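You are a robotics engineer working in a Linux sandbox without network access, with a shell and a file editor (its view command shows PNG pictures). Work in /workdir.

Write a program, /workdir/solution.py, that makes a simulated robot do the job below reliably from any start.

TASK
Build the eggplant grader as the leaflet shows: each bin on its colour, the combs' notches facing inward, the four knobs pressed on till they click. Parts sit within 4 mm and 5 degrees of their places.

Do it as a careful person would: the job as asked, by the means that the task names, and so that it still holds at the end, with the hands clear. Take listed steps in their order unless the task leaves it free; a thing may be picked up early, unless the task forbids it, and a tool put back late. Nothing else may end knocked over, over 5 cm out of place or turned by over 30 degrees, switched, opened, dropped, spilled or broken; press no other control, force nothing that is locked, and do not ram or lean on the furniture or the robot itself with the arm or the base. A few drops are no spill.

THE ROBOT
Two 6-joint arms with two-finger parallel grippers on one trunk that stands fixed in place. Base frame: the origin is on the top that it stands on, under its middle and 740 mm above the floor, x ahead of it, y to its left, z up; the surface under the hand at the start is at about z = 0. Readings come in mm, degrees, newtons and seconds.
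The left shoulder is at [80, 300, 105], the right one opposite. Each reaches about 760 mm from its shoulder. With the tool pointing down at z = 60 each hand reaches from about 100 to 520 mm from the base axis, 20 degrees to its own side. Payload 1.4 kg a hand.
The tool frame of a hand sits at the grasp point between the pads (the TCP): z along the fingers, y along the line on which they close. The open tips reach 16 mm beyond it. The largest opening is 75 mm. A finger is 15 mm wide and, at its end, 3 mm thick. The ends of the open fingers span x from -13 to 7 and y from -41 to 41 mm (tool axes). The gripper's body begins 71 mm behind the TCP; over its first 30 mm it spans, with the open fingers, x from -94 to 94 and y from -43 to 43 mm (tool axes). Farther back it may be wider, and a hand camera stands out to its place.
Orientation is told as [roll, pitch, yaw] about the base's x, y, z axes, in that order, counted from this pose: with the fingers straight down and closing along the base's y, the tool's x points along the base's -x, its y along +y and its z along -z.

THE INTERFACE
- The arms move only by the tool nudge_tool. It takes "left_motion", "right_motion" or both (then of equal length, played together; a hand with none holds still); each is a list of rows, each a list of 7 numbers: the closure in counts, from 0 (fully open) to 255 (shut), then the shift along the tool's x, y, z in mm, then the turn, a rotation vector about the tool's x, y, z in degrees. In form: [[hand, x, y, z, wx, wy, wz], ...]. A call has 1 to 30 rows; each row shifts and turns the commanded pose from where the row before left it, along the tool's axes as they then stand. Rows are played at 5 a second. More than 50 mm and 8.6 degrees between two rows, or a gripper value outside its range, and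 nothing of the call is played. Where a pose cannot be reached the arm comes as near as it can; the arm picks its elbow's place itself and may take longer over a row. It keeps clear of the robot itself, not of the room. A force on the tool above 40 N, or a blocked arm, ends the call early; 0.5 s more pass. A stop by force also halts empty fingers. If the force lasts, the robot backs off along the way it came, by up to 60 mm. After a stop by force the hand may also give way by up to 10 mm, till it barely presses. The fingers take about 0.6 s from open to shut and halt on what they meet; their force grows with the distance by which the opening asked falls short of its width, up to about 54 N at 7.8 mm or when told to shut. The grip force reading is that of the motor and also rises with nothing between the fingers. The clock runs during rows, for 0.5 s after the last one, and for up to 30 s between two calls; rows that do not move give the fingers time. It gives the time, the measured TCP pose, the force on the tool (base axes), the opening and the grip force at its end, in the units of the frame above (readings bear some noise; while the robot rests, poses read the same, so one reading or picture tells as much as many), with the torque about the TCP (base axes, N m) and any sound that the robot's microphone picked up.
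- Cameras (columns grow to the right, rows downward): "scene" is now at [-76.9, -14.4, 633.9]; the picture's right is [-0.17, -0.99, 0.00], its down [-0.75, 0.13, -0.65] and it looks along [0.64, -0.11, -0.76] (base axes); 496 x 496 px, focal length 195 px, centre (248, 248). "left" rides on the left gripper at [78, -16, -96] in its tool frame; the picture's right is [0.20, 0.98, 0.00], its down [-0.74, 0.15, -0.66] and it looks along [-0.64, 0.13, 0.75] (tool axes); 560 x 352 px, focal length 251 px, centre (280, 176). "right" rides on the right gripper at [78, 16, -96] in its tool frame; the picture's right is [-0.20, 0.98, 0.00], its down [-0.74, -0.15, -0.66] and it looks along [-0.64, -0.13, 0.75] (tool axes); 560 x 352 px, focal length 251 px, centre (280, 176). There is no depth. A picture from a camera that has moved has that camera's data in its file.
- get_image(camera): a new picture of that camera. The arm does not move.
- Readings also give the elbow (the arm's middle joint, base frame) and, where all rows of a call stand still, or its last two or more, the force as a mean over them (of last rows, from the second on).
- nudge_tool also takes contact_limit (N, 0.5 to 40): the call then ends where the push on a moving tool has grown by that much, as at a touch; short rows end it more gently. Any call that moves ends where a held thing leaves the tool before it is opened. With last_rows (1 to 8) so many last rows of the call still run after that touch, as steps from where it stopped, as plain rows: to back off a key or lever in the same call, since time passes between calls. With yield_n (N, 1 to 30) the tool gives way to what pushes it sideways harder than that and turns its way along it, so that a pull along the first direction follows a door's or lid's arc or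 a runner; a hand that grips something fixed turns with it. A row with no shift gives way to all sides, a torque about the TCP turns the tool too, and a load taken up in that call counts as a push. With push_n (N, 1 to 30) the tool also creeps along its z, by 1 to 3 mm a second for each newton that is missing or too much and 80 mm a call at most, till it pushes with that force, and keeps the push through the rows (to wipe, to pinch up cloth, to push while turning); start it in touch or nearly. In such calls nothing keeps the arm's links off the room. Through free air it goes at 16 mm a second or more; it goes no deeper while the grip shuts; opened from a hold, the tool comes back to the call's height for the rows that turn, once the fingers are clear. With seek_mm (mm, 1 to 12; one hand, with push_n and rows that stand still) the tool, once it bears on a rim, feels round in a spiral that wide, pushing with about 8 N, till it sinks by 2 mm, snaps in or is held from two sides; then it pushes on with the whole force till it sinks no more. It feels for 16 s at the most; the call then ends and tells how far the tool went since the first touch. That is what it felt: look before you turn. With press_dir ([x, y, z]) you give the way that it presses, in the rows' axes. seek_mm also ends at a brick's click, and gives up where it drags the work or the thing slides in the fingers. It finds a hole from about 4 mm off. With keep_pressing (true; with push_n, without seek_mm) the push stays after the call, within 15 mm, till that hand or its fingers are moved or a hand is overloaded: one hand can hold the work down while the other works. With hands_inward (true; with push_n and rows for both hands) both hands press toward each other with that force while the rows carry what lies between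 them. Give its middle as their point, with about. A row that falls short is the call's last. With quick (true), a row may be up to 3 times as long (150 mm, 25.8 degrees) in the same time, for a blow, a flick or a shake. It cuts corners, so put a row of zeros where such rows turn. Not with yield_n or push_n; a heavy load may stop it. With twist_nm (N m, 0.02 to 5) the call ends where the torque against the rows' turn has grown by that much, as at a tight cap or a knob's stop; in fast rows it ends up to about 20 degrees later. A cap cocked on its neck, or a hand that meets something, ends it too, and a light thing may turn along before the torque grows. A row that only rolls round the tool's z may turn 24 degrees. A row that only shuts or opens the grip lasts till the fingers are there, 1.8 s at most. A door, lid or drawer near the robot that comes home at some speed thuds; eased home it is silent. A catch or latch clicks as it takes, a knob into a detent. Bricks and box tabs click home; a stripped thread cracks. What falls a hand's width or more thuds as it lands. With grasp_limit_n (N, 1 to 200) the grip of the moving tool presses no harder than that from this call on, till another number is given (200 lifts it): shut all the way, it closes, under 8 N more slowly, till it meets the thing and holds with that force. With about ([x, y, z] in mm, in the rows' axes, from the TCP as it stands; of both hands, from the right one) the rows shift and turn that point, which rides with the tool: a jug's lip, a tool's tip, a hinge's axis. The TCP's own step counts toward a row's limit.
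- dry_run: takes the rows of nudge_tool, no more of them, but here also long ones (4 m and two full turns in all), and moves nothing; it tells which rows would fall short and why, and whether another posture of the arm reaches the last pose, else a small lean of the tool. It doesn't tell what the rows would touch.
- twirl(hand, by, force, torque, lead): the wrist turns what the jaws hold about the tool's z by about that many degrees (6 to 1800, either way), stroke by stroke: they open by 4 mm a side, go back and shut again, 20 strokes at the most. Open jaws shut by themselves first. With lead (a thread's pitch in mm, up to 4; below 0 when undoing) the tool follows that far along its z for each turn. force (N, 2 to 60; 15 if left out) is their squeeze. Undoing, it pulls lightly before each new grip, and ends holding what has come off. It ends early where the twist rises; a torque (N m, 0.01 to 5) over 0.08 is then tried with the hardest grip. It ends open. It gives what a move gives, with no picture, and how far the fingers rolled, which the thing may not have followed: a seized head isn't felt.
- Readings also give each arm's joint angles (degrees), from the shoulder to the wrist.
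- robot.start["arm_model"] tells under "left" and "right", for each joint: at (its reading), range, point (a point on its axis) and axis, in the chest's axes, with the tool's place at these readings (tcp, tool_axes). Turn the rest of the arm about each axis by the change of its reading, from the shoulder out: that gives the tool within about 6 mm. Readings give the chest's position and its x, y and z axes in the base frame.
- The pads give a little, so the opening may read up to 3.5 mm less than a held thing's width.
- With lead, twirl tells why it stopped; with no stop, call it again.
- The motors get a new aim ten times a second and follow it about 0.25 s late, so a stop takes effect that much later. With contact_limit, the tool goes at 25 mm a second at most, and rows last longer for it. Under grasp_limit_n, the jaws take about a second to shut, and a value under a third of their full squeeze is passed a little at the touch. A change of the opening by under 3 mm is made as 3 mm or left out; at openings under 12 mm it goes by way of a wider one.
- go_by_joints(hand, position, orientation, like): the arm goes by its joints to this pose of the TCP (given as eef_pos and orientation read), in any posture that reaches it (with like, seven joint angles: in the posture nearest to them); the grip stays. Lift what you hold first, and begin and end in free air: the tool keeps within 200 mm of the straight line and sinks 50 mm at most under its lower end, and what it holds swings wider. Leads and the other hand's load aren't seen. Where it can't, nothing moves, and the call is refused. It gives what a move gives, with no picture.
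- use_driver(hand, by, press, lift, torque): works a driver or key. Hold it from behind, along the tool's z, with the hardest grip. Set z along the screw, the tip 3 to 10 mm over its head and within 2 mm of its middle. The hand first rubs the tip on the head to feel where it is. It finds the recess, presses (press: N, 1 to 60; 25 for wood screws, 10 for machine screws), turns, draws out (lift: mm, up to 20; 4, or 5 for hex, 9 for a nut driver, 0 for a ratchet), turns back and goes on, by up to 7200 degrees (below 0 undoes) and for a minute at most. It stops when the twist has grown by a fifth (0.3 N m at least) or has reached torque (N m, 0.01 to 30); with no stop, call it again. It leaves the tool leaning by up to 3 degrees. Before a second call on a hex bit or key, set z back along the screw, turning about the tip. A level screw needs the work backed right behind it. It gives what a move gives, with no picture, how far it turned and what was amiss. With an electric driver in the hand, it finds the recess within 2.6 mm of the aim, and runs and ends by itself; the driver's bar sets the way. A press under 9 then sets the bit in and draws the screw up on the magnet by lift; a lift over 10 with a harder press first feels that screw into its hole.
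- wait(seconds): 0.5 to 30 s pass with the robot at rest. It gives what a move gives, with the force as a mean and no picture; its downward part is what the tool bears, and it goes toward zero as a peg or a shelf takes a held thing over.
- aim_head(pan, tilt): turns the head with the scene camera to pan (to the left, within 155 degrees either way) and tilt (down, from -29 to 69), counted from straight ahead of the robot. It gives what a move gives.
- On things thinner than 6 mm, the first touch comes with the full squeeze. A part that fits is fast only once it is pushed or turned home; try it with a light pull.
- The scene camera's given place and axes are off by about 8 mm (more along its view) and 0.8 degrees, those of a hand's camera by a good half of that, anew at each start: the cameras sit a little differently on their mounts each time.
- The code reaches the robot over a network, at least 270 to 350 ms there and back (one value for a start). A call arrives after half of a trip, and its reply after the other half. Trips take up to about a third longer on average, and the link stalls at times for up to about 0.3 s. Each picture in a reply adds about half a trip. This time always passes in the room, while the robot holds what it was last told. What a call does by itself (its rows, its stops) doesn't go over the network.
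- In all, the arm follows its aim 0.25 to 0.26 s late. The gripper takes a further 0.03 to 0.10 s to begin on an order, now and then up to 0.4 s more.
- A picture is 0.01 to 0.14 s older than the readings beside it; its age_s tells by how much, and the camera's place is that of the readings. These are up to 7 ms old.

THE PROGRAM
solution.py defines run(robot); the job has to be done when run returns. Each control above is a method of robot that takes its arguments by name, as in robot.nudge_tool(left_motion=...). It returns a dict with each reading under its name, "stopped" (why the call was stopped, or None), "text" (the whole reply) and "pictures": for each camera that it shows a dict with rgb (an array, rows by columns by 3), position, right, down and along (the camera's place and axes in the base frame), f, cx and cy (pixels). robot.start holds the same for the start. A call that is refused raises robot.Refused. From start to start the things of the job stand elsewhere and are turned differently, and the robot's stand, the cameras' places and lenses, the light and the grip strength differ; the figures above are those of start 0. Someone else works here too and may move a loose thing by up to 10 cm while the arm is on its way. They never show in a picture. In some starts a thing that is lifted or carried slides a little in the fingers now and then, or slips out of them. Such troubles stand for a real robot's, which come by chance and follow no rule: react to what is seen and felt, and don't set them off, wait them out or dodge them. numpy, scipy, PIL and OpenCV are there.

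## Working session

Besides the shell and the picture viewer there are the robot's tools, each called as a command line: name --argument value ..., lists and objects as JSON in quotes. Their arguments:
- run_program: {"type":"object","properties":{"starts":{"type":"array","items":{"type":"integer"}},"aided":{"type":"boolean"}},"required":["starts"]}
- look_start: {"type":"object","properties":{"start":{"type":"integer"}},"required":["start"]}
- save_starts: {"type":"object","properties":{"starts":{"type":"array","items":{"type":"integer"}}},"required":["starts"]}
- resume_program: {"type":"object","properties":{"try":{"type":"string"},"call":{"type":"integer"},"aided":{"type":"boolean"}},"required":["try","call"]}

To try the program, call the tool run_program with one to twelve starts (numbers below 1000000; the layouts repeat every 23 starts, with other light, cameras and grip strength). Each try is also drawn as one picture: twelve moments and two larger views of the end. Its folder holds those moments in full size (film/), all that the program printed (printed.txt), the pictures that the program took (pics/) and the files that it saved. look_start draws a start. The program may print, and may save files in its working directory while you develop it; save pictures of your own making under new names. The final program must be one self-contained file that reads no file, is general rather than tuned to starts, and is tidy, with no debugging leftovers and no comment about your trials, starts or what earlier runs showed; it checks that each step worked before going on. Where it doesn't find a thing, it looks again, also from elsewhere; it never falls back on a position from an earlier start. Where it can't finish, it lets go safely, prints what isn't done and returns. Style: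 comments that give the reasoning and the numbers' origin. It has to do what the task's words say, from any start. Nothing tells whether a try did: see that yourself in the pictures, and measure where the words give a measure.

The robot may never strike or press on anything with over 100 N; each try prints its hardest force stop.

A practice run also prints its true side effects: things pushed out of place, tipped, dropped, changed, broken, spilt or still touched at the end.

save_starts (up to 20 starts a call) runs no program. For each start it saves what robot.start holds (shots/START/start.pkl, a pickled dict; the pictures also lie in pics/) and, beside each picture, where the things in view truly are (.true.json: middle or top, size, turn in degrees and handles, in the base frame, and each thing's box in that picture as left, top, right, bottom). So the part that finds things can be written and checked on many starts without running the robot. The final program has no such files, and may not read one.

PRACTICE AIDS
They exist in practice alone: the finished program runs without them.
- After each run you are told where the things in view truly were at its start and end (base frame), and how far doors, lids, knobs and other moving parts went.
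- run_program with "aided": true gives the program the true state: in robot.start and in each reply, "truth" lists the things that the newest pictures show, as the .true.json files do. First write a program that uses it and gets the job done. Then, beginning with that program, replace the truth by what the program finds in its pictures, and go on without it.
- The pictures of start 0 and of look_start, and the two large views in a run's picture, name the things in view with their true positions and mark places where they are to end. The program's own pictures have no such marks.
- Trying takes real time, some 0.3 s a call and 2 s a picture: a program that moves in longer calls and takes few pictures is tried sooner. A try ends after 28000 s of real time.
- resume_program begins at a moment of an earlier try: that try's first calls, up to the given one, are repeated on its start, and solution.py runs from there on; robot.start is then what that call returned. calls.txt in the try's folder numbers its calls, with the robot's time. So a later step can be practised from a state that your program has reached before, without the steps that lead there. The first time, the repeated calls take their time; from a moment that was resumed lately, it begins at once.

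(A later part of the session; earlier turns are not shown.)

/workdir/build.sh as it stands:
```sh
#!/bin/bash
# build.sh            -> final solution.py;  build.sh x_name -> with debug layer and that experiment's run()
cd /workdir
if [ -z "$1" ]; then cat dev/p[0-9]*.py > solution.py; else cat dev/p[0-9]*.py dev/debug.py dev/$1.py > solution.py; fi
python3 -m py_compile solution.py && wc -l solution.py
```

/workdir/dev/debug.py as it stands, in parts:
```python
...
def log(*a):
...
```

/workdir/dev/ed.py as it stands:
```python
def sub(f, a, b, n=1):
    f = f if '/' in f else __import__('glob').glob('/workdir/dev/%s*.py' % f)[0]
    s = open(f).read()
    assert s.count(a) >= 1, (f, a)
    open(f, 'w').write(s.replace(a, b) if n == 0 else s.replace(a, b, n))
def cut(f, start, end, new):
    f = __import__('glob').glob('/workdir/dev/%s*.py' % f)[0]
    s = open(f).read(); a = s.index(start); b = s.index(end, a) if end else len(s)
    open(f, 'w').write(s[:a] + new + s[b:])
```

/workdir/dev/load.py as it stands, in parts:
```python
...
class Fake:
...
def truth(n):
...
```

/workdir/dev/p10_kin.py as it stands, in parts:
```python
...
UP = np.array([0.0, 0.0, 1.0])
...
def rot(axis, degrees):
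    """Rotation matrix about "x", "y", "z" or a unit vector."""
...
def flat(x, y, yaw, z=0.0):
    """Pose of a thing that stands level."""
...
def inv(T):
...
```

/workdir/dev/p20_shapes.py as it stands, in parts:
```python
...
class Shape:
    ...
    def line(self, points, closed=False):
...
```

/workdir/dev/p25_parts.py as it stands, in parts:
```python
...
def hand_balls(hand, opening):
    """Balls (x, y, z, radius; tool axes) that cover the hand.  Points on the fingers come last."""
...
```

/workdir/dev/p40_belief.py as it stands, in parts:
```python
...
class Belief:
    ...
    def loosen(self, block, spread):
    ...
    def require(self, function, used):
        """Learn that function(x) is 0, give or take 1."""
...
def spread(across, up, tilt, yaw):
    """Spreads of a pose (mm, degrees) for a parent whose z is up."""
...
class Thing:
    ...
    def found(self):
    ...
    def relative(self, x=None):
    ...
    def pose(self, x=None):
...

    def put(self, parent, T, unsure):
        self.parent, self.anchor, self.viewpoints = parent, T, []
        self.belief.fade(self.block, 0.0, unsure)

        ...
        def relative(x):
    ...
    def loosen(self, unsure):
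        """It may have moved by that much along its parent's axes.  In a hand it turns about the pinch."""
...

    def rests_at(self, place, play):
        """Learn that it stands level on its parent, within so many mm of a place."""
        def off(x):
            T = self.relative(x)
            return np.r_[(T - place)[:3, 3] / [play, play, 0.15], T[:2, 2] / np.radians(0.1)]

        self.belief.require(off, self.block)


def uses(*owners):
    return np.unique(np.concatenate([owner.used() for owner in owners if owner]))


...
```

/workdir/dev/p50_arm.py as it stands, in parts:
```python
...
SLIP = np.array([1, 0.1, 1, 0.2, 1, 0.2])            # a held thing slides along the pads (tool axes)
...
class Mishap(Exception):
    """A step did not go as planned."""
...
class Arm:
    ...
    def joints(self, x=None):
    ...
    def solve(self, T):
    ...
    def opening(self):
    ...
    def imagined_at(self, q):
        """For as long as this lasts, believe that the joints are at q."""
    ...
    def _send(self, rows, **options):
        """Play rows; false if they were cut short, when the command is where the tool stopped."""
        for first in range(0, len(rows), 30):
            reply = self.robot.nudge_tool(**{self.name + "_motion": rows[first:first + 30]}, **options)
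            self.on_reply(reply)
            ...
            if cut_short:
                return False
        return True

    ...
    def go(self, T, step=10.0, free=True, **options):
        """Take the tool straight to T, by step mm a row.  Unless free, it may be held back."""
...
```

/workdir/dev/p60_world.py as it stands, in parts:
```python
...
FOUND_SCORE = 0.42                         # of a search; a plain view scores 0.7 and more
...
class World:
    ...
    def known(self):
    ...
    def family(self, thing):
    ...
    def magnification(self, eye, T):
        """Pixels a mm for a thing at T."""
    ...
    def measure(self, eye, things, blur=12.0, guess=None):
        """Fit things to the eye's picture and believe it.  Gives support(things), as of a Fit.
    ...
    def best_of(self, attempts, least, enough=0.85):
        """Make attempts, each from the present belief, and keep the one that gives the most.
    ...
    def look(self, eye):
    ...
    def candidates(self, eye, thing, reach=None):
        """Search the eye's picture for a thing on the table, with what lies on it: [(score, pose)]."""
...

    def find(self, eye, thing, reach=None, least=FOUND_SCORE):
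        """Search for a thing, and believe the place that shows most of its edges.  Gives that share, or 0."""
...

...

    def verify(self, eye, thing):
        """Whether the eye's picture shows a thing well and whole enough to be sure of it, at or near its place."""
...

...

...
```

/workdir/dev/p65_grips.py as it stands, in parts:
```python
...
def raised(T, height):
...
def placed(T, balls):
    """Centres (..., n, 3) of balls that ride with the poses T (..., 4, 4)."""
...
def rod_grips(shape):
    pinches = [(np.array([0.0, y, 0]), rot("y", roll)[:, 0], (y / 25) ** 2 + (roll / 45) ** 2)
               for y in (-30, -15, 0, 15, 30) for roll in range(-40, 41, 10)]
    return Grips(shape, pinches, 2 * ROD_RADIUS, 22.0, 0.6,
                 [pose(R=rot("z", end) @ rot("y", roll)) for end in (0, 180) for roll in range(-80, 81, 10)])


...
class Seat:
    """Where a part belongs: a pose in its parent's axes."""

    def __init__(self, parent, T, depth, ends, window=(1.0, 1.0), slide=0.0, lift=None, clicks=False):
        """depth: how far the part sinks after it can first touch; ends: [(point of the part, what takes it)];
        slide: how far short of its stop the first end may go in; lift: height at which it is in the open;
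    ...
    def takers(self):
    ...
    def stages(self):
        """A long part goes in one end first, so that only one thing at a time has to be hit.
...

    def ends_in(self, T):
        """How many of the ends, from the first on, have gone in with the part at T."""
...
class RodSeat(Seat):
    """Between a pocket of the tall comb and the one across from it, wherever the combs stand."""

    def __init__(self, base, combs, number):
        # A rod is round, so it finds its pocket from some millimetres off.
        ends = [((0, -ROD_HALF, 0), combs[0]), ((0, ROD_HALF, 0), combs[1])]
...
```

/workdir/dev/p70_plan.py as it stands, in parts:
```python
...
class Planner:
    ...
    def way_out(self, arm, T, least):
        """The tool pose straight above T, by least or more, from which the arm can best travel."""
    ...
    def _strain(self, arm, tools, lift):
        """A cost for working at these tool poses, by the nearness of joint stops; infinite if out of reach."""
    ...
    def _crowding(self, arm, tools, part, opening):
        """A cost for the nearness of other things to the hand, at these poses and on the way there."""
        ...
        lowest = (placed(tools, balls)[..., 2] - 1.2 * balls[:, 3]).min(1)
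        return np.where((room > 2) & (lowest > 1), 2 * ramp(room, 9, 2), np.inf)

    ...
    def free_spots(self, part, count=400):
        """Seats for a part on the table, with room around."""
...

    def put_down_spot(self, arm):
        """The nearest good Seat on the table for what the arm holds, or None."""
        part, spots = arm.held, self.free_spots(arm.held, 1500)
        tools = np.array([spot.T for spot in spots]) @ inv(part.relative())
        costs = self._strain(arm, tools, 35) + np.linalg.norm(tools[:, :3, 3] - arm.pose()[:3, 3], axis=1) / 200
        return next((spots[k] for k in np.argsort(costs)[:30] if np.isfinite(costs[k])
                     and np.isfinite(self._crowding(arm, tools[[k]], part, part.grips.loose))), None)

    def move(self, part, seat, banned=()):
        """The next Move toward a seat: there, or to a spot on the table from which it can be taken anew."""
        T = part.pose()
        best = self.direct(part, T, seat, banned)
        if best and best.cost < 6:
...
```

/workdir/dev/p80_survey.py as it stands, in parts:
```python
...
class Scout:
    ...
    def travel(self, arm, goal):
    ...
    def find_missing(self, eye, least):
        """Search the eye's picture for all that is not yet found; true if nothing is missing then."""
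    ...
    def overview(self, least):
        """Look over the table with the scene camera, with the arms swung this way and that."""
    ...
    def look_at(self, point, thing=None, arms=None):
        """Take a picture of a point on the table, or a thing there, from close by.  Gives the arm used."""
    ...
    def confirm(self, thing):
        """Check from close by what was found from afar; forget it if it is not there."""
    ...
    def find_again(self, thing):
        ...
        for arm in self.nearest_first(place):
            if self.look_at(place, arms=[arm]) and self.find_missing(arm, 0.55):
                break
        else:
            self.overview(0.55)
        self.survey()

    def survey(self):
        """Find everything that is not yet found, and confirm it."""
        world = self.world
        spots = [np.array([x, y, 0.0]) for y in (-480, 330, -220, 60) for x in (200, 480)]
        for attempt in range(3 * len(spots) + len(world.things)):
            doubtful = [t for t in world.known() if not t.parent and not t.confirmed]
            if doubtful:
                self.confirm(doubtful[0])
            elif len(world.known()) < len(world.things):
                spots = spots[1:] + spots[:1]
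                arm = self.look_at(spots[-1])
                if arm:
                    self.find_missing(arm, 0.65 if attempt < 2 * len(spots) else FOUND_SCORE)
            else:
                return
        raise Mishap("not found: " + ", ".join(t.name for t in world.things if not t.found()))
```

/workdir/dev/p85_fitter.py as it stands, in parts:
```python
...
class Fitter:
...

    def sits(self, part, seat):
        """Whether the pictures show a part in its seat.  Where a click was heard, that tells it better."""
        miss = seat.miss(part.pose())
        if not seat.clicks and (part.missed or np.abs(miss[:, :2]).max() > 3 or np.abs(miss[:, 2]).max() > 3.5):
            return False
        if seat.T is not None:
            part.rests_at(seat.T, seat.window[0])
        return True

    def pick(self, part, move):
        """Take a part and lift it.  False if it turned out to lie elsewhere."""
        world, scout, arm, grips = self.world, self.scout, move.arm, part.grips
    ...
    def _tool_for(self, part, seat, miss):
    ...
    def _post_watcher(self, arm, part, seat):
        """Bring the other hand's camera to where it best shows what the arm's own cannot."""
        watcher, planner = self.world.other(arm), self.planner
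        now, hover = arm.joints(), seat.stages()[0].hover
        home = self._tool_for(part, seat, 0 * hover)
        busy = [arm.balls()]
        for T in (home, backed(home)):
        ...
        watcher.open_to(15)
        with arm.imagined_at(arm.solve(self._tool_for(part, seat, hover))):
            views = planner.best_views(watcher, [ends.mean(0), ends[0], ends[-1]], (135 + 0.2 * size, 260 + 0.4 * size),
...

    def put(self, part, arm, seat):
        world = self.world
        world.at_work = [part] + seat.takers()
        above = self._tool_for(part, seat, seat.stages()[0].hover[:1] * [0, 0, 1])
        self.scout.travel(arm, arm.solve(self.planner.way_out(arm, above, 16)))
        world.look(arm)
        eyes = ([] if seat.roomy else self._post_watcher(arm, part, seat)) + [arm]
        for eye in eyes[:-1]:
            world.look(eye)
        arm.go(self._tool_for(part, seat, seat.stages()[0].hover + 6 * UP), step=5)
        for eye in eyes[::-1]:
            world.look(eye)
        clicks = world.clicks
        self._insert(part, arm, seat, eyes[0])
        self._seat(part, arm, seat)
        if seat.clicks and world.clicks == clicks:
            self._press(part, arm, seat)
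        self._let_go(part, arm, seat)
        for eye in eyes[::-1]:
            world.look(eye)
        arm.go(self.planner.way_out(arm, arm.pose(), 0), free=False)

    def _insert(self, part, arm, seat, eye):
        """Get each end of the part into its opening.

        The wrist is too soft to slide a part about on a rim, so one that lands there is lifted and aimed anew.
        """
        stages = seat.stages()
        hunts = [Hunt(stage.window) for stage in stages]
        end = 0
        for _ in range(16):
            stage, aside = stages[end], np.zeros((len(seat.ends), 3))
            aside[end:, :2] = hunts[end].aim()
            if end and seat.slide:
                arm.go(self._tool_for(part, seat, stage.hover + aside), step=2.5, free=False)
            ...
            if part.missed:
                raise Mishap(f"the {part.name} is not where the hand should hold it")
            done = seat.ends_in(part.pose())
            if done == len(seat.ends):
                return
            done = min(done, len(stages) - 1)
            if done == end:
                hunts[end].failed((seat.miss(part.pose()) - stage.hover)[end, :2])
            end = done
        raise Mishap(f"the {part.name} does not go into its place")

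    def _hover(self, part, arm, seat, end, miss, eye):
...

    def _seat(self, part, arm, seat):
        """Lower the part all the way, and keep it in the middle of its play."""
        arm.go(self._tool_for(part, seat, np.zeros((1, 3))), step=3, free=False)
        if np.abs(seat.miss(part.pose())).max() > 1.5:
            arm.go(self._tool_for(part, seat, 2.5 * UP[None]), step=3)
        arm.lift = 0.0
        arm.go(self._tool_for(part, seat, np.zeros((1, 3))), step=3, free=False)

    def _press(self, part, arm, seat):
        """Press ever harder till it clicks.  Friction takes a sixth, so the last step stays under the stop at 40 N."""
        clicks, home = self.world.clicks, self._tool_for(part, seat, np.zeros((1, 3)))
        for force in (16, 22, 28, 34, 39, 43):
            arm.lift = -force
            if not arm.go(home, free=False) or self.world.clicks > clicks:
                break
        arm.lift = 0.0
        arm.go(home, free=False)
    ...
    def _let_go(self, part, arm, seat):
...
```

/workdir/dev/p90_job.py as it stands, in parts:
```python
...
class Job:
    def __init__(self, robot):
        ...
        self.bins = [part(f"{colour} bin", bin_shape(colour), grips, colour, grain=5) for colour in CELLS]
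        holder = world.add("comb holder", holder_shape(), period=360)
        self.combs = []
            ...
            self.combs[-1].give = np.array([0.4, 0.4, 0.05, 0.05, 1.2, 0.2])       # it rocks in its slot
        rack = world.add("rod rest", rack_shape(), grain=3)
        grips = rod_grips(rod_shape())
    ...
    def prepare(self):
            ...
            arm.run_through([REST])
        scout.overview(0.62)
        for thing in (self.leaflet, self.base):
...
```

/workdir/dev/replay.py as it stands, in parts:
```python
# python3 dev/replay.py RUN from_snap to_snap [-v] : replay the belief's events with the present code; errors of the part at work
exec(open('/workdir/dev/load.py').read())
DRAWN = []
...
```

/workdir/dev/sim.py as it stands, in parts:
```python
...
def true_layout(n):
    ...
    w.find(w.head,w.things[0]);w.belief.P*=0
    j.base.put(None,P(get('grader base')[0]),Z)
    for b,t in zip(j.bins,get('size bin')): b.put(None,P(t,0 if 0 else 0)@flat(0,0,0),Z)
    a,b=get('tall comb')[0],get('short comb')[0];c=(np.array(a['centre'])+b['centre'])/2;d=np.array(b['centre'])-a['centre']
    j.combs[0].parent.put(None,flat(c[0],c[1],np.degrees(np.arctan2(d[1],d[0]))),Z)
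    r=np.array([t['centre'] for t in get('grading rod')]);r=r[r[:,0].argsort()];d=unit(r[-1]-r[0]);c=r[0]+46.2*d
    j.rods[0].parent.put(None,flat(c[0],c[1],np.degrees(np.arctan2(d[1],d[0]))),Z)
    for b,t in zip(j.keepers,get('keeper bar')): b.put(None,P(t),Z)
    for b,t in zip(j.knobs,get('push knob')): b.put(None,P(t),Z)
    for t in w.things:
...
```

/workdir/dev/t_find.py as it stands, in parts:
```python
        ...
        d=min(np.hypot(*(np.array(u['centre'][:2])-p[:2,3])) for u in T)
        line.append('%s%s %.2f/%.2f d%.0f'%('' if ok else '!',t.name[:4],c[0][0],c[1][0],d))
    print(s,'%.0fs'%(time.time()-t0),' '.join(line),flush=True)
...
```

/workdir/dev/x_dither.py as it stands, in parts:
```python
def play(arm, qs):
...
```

View /workdir/v/a.png

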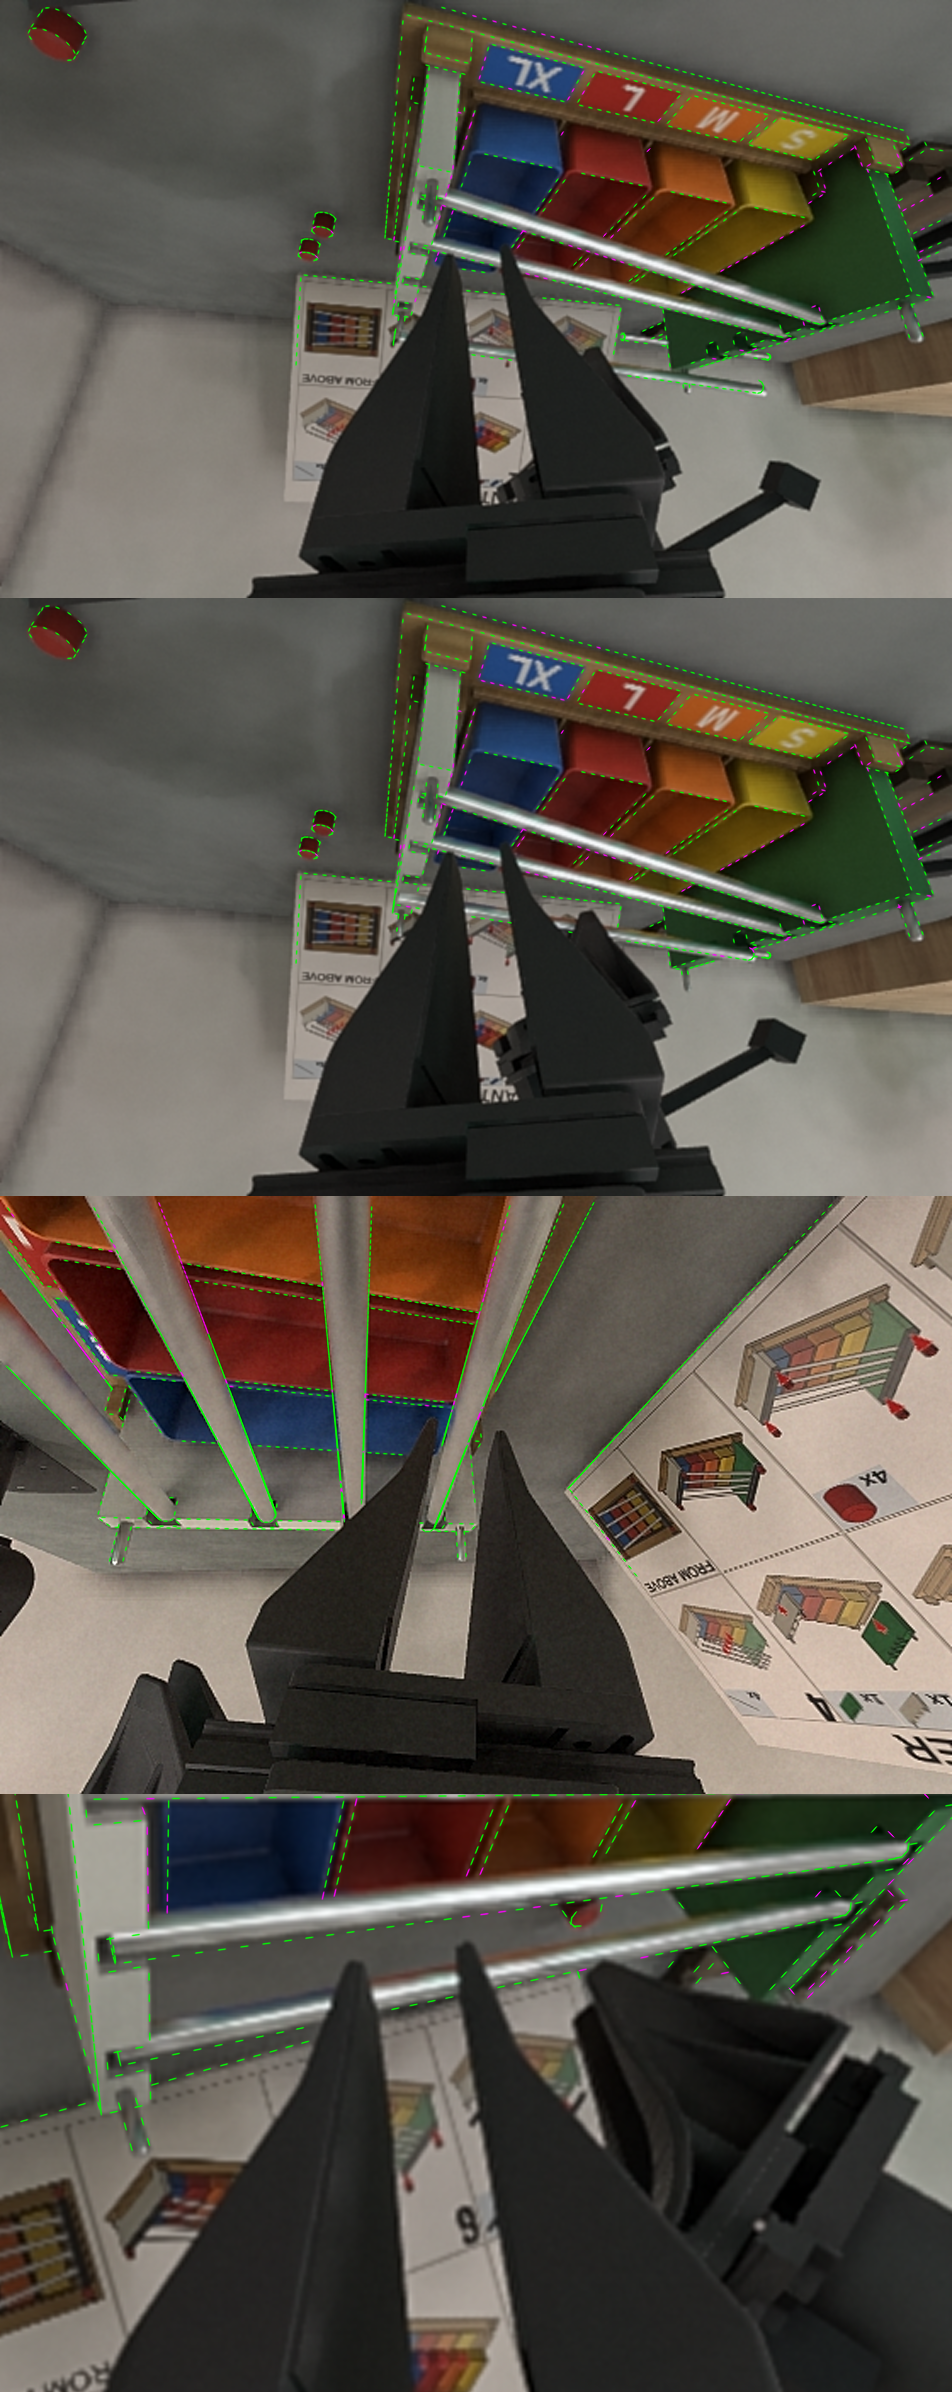

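```bash
cd /workdir; python3 - <<'EOF'
exec(open('/workdir/dev/ed.py').read())
cut('p85', '    def sits(self', '    def pick(self', '''    def sits(self, part, seat):
        """Whether the pictures show a part in its seat.  Where a click was heard, that tells it better."""
        if not seat.clicks and (part.missed or not seat.holds(part.pose())):
            return False
        if seat.T is not None:
            part.rests_at(seat.T, seat.window[0])
        else:
            part.rests_at(seat.relative(), 1.0)
        return True

''')
sub('p85', '''        if seat.T is not None:
            part.rests_at(seat.T, seat.window[0])
        else:
            part.rests_at(seat.relative(), 1.0)
''', '''        part.rests_at(seat.relative(), seat.window[0])
''')
cut('p40', '    def rests_at(self', '\n\ndef uses', '''    def rests_at(self, place, play):
        """Learn that it has sunk into a place on its parent, where it has so many mm of play."""
        def off(x):
            T = self.relative(x)
            return np.r_[(T - place)[:3, 3] / [play, play, 0.15], (T - place)[2, :2] / np.radians(0.1)]

        if self.relative()[:2, 1] @ place[:2, 1] < 0:          # one end looks like the other
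            place = place @ flat(0, 0, 180)
        self.belief.require(off, self.block)
''')
cut('p85', '    def put(self', '    def _insert(self', '''    def put(self, part, arm, seat):
        world = self.world
        world.at_work = [part] + seat.takers()
        clicks = world.clicks
        for _ in range(3):
            eyes = self._approach(part, arm, seat)
            if self._insert(part, arm, seat, eyes[0]) and self._seat(part, arm, seat):
                break
            arm.go(self.planner.way_out(arm, arm.pose(), seat.depth + 15), step=5, free=False)
            part.loosen(2 * SLIP)
        else:
            raise Mishap(f"the {part.name} does not go into its place")
        if seat.clicks and world.clicks == clicks:
            self._press(part, arm, seat)
        self._let_go(part, arm, seat)
        for eye in eyes[::-1]:
            world.look(eye)
        arm.go(self.planner.way_out(arm, arm.pose(), 0), free=False)

    def _approach(self, part, arm, seat):
        """Bring the part close over its seat.  Gives the cameras that watch it, the better one first."""
        world = self.world
        above = self._tool_for(part, seat, seat.stages()[0].hover[:1] * [0, 0, 1])
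        self.scout.travel(arm, arm.solve(self.planner.way_out(arm, above, 16)))
        world.look(arm)
        eyes = ([] if seat.roomy else self._post_watcher(arm, part, seat)) + [arm]
        for eye in eyes[:-1]:
            world.look(eye)
        arm.go(self._tool_for(part, seat, seat.stages()[0].hover + 6 * UP), step=5)
        for eye in eyes[::-1]:
            world.look(eye)
        return eyes

''')
sub('p85', '''        """Get each end of the part into its opening.
''', '''        """Get each end of the part into its opening; false if that fails.
''')
sub('p85', "for _ in range(16):\n            stage", "for _ in range(9):\n            stage")
sub('p85', '''                raise Mishap(f"the {part.name} is not where the hand should hold it")
''', '''                return False
''')
sub('p85', '''            if done == len(seat.ends):
                return
''', '''            if done == len(seat.ends):
                return True
''')
sub('p85', '''            end = done
        raise Mishap(f"the {part.name} does not go into its place")
''', '''            end = done
        return False
''')
cut('p85', '    def _seat(self', '    def _press(self', '''    def _seat(self, part, arm, seat):
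        """Lower the part all the way, in the middle of its play.  False if the hand stays too high for that.

        An end on a rim would keep the part's middle up by half the depth, however it turns in the fingers.
        """
        arm.go(self._tool_for(part, seat, np.zeros((1, 3))), step=3, free=False)
        if np.abs(seat.miss(part.pose())).max() > 1.5:
            arm.go(self._tool_for(part, seat, 2.5 * UP[None]), step=3)
        arm.lift = 0.0
        arm.go(self._tool_for(part, seat, np.zeros((1, 3))), step=3, free=False)
        if seat.miss(part.pose())[:, 2].mean() < max(0.38 * seat.depth, 3.8):
            return True
        arm.lift = part.grips.weight
        return False

''')
sub('p85', '''        now, hover = arm.joints(), seat.stages()[0].hover
        home = self._tool_for(part, seat, 0 * hover)
''', '''        now, sunk = arm.joints(), seat.stages()[0].sunk
        home = self._tool_for(part, seat, 0 * sunk)
''')
sub('p85', "with arm.imagined_at(arm.solve(self._tool_for(part, seat, hover))):", "with arm.imagined_at(arm.solve(self._tool_for(part, seat, sunk + 3 * UP))):")
sub('p65', '''    def ends_in(self, T):''', '''    def holds(self, T):
        """Whether a part at T is in it: on a rim it would be higher by the whole depth."""
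        miss = self.miss(T)
        return np.hypot(*miss[:, :2].T).max() < self.TOLERANCE and np.abs(miss[:, 2]).max() < max(0.6 * self.depth, 3.0)

    def ends_in(self, T):''')
sub('p65', '''    """Where a part belongs: a pose in its parent's axes."""
''', '''    """Where a part belongs: a pose in its parent's axes."""

    TOLERANCE = 3.3              # the task's 4 mm, less what the pictures may be off
''')
sub('p65', '''wherever the combs stand."""
''', '''wherever the combs stand."""

    TOLERANCE = 6.5              # half a pocket: once in, a rod has less play than pictures of it have scatter
''')
sub('p65', '''    pinches = [(np.array([0.0, y, 0]), rot("y", roll)[:, 0], (y / 25) ** 2 + (roll / 45) ** 2)
               for y in (-30, -15, 0, 15, 30) for roll in range(-40, 41, 10)]
''', '''    """Near the middle; with the very tips only if it lies on the table."""
    pinches = [(np.array([0.0, y, 0]), rot("y", roll)[:, 0], (y / 25) ** 2 + (roll / 45) ** 2)
               for y in (-30, -15, 0, 15, 30) for roll in range(-40, 41, 10)]
    pinches += [(np.array([0.0, y, z]), np.eye(3)[0], (y / 25) ** 2 + z) for y in (-15, 0, 15) for z in (3.5, 5)]
''')
sub('p70', "(lowest > 1)", "(lowest > 0.5)")
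cut('p70', '    def put_down_spot(self', '    def move(self', '''    def put_down_spot(self, arm):
        """The nearest good Seat on the table for what the arm holds, or None."""
        part, spots = arm.held, self.free_spots(arm.held, 1500)
        balls = hand_balls(arm.name, part.grips.loose)
        for spot in spots:                 # the fingers may reach below it
            spot.T = raised(spot.T, max(1.5 - placed(spot.T @ inv(part.relative()), balls)[:, 2].min(), 0))
        tools = np.reshape([spot.T for spot in spots], (-1, 4, 4)) @ inv(part.relative())
        costs = self._strain(arm, tools, 35) + np.linalg.norm(tools[:, :3, 3] - arm.pose()[:3, 3], axis=1) / 200
        return next((spots[k] for k in np.argsort(costs)[:30] if np.isfinite(costs[k])
                     and np.isfinite(self._crowding(arm, tools[[k]], part, part.grips.loose))), None)

''')
cut('p60', '    def find(self', '    def verify(self', '''    def find(self, eye, thing, reach=None, least=0.5):
        """Search for a thing, and believe the best place.  Gives the share of its edges there, or 0.

        A place is rated by the mean of that share and the search's score, which has to exceed least.
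        """
        def attempt(score, T):
            thing.put(None, T, spread(15, 0.1, 0.05, 6))
            blur = max(2.0, 1.5 * thing.grain * self.magnification(eye, T))
            count, share = self.measure(eye, self.family(thing), blur)()
            rating = (score + share) / 2 * (count >= 8 and share > 0.5)
            shares[rating] = share
            return rating

        shares = {}
        peaks = [peak for peak in self.candidates(eye, thing, reach) if peak[0] > max(FOUND_SCORE, 2 * least - 0.9)]
        rating = self.best_of([partial(attempt, *peak) for peak in peaks], least, 0.8)
        if rating <= least:
            return 0.0
        thing.seen, thing.missed = True, False
        return shares[rating]

''')
cut('p80', '    def survey(self', None, '''    def survey(self):
        """Find everything that is not yet found, and confirm it.  The longer that takes, the less will do."""
        world = self.world
        spots = [np.array([x, y, 0.0]) for y in (-480, 330, -220, 60) for x in (200, 480)]
        searches = 0
        for _ in range(3 * len(spots) + len(world.things)):
            doubtful = [t for t in world.known() if not t.parent and not t.confirmed]
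            if doubtful:
                self.confirm(doubtful[0])
                continue
            if len(world.known()) == len(world.things):
                return
            searches += 1
            least = max(0.7 - 0.012 * searches, 0.52)
            if searches % 5 == 0:
                self.overview(least - 0.05)
            else:
                spots = spots[1:] + spots[:1]
                arm = self.look_at(spots[-1])
                if arm:
                    self.find_missing(arm, least)
        raise Mishap("not found: " + ", ".join(t.name for t in world.things if not t.found()))
''')
sub('p90', "scout.overview(0.62)", "scout.overview(0.65)")
sub('p80', '''self.find_missing(arm, 0.55):''', '''self.find_missing(arm, 0.62):''')
sub('p80', '''self.overview(0.55)''', '''self.overview(0.6)''')
EOF
cat > dev/t_find2.py <<'EOF'
# scores and shares of the best candidates in the start pictures; * = true
exec(open('/workdir/dev/load.py').read())
NAME={'base':'grader base','bin':'size bin','holder':'comb holder','rest':'rod rest','bar':'keeper bar','knob':'push knob'}
for s in map(int,sys.argv[1:]):
    j=Job(Fake(s));w=j.world;T=truth(s);line=[]
    for t in w.things:
        if t.parent: continue
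        c=w.candidates(w.head,t);sh=w.find(w.head,t,least=0.65)
        if t.name=='leaflet': line.append('' if sh else 'NOLEAF');continue
        p=t.pose() if sh else c[0][1]
        ref=[u['centre'][:2] for u in T if u['name']==NAME[t.name.split()[-1]]]
        if t.name=='comb holder': ref=[np.mean([u['centre'][:2] for u in T if u['name'] in('tall comb','short comb')],0)]
        if t.name=='rod rest': ref=[np.mean([u['centre'][:2] for u in T if u['name']=='grading rod'],0)]
        d=min([np.hypot(*(u-p[:2,3])) for u in ref]+[99])
        if not sh and d<30 or sh and d>35 or t.name=='comb holder': line.append('%s%s %.2f/%.2f d%.0f'%('' if sh else '!',t.name[:6],c[0][0],sh,d))
    print(s,' '.join(line),flush=True)
EOF
(OMP_NUM_THREADS=1 python3 dev/t_find2.py $(seq 0 11) > /tmp/a & OMP_NUM_THREADS=1 python3 dev/t_find2.py $(seq 12 22) > /tmp/b; wait); cat /tmp/a /tmp/b
```

```text
0  !yellow 0.40/0.00 d13 !red bi 0.35/0.00 d11 comb h 0.68/0.85 d12 knob 0.87/0.89 d68
1  !yellow 0.31/0.00 d25 !blue b 0.53/0.00 d9 comb h 0.72/0.84 d9
2  !orange 0.52/0.00 d15 comb h 0.60/0.80 d7 knob 0.86/0.90 d99
3  comb h 0.60/0.82 d6 knob 0.99/0.91 d98
4  comb h 0.64/0.87 d5 knob 0.62/0.92 d99
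5  !yellow 0.46/0.00 d11 comb h 0.68/0.82 d10 knob 1.00/0.91 d99
6  !yellow 0.39/0.00 d18 !orange 0.43/0.00 d16 comb h 0.70/0.84 d13 knob 0.96/0.91 d99
7  comb h 0.61/0.78 d18 keeper 0.77/0.65 d74 knob 0.99/0.90 d69
8  comb h 0.57/0.89 d8 knob 0.98/0.93 d99
9  !red bi 0.48/0.00 d27 !blue b 0.39/0.00 d18 comb h 0.56/0.84 d14 knob 0.98/0.90 d75
10  comb h 0.72/0.83 d4
11  !yellow 0.51/0.00 d16 !blue b 0.40/0.00 d11 comb h 0.63/0.85 d5
12  !blue b 0.39/0.00 d24 comb h 0.62/0.84 d3 knob 0.59/0.89 d67
13  comb h 0.63/0.87 d9
14  !yellow 0.32/0.00 d9 comb h 0.65/0.87 d15
15  !blue b 0.40/0.00 d22 comb h 0.70/0.87 d12 keeper 0.67/0.71 d99 knob 1.00/0.89 d99 knob 0.79/0.82 d99
16  comb h 0.64/0.78 d2 knob 0.93/0.90 d66
17  !yellow 0.39/0.00 d12 !blue b 0.35/0.00 d22 comb h 0.67/0.86 d11
18  !yellow 0.46/0.00 d9 comb h 0.58/0.84 d13
19  comb h 0.58/0.83 d9 knob 0.82/0.91 d63
20  comb h 0.61/0.84 d3 knob 0.79/0.91 d99
21  !blue b 0.46/0.00 d19 comb h 0.67/0.88 d20
22  comb h 0.58/0.88 d13
```

```bash
cd /workdir; df -h /workdir | tail -1; du -sh runs/024_start1 runs/024_start1/*; free -m; cat > st.sh <<'EOF'
#!/bin/bash
# st.sh RUN : mishaps and odd calls of every start of a run
for d in /workdir/runs/$(printf %03d $1)_start*; do echo "== ${d##*/} $(tail -1 $d/printed.txt | cut -c1-80)"; grep -E "MISHAP|CALL|Error|False \[|MISSED" $d/log.txt | grep -v "heard: snap$" | sed -E 's/ +/ /g; s/ [0-9]+s\]/]/; s/look (left|right|scene) .* MISSED/MISSED/' | awk '{k=$0; sub(/^\[[^]]*\]/,"",k); if (k!=p) print; p=k}' | cut -c1-${3:-170} | head -${2:-12}; done
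EOF
chmod +x st.sh; ./build.sh x_all
```

```text
/dev/vda        252G  5.1G   77G   7% /
394M	runs/024_start1
               total        used        free      shared  buff/cache   available
Mem:            3984         358        3139          13         719        3626
Swap:              0           0           0
2764 solution.py
```

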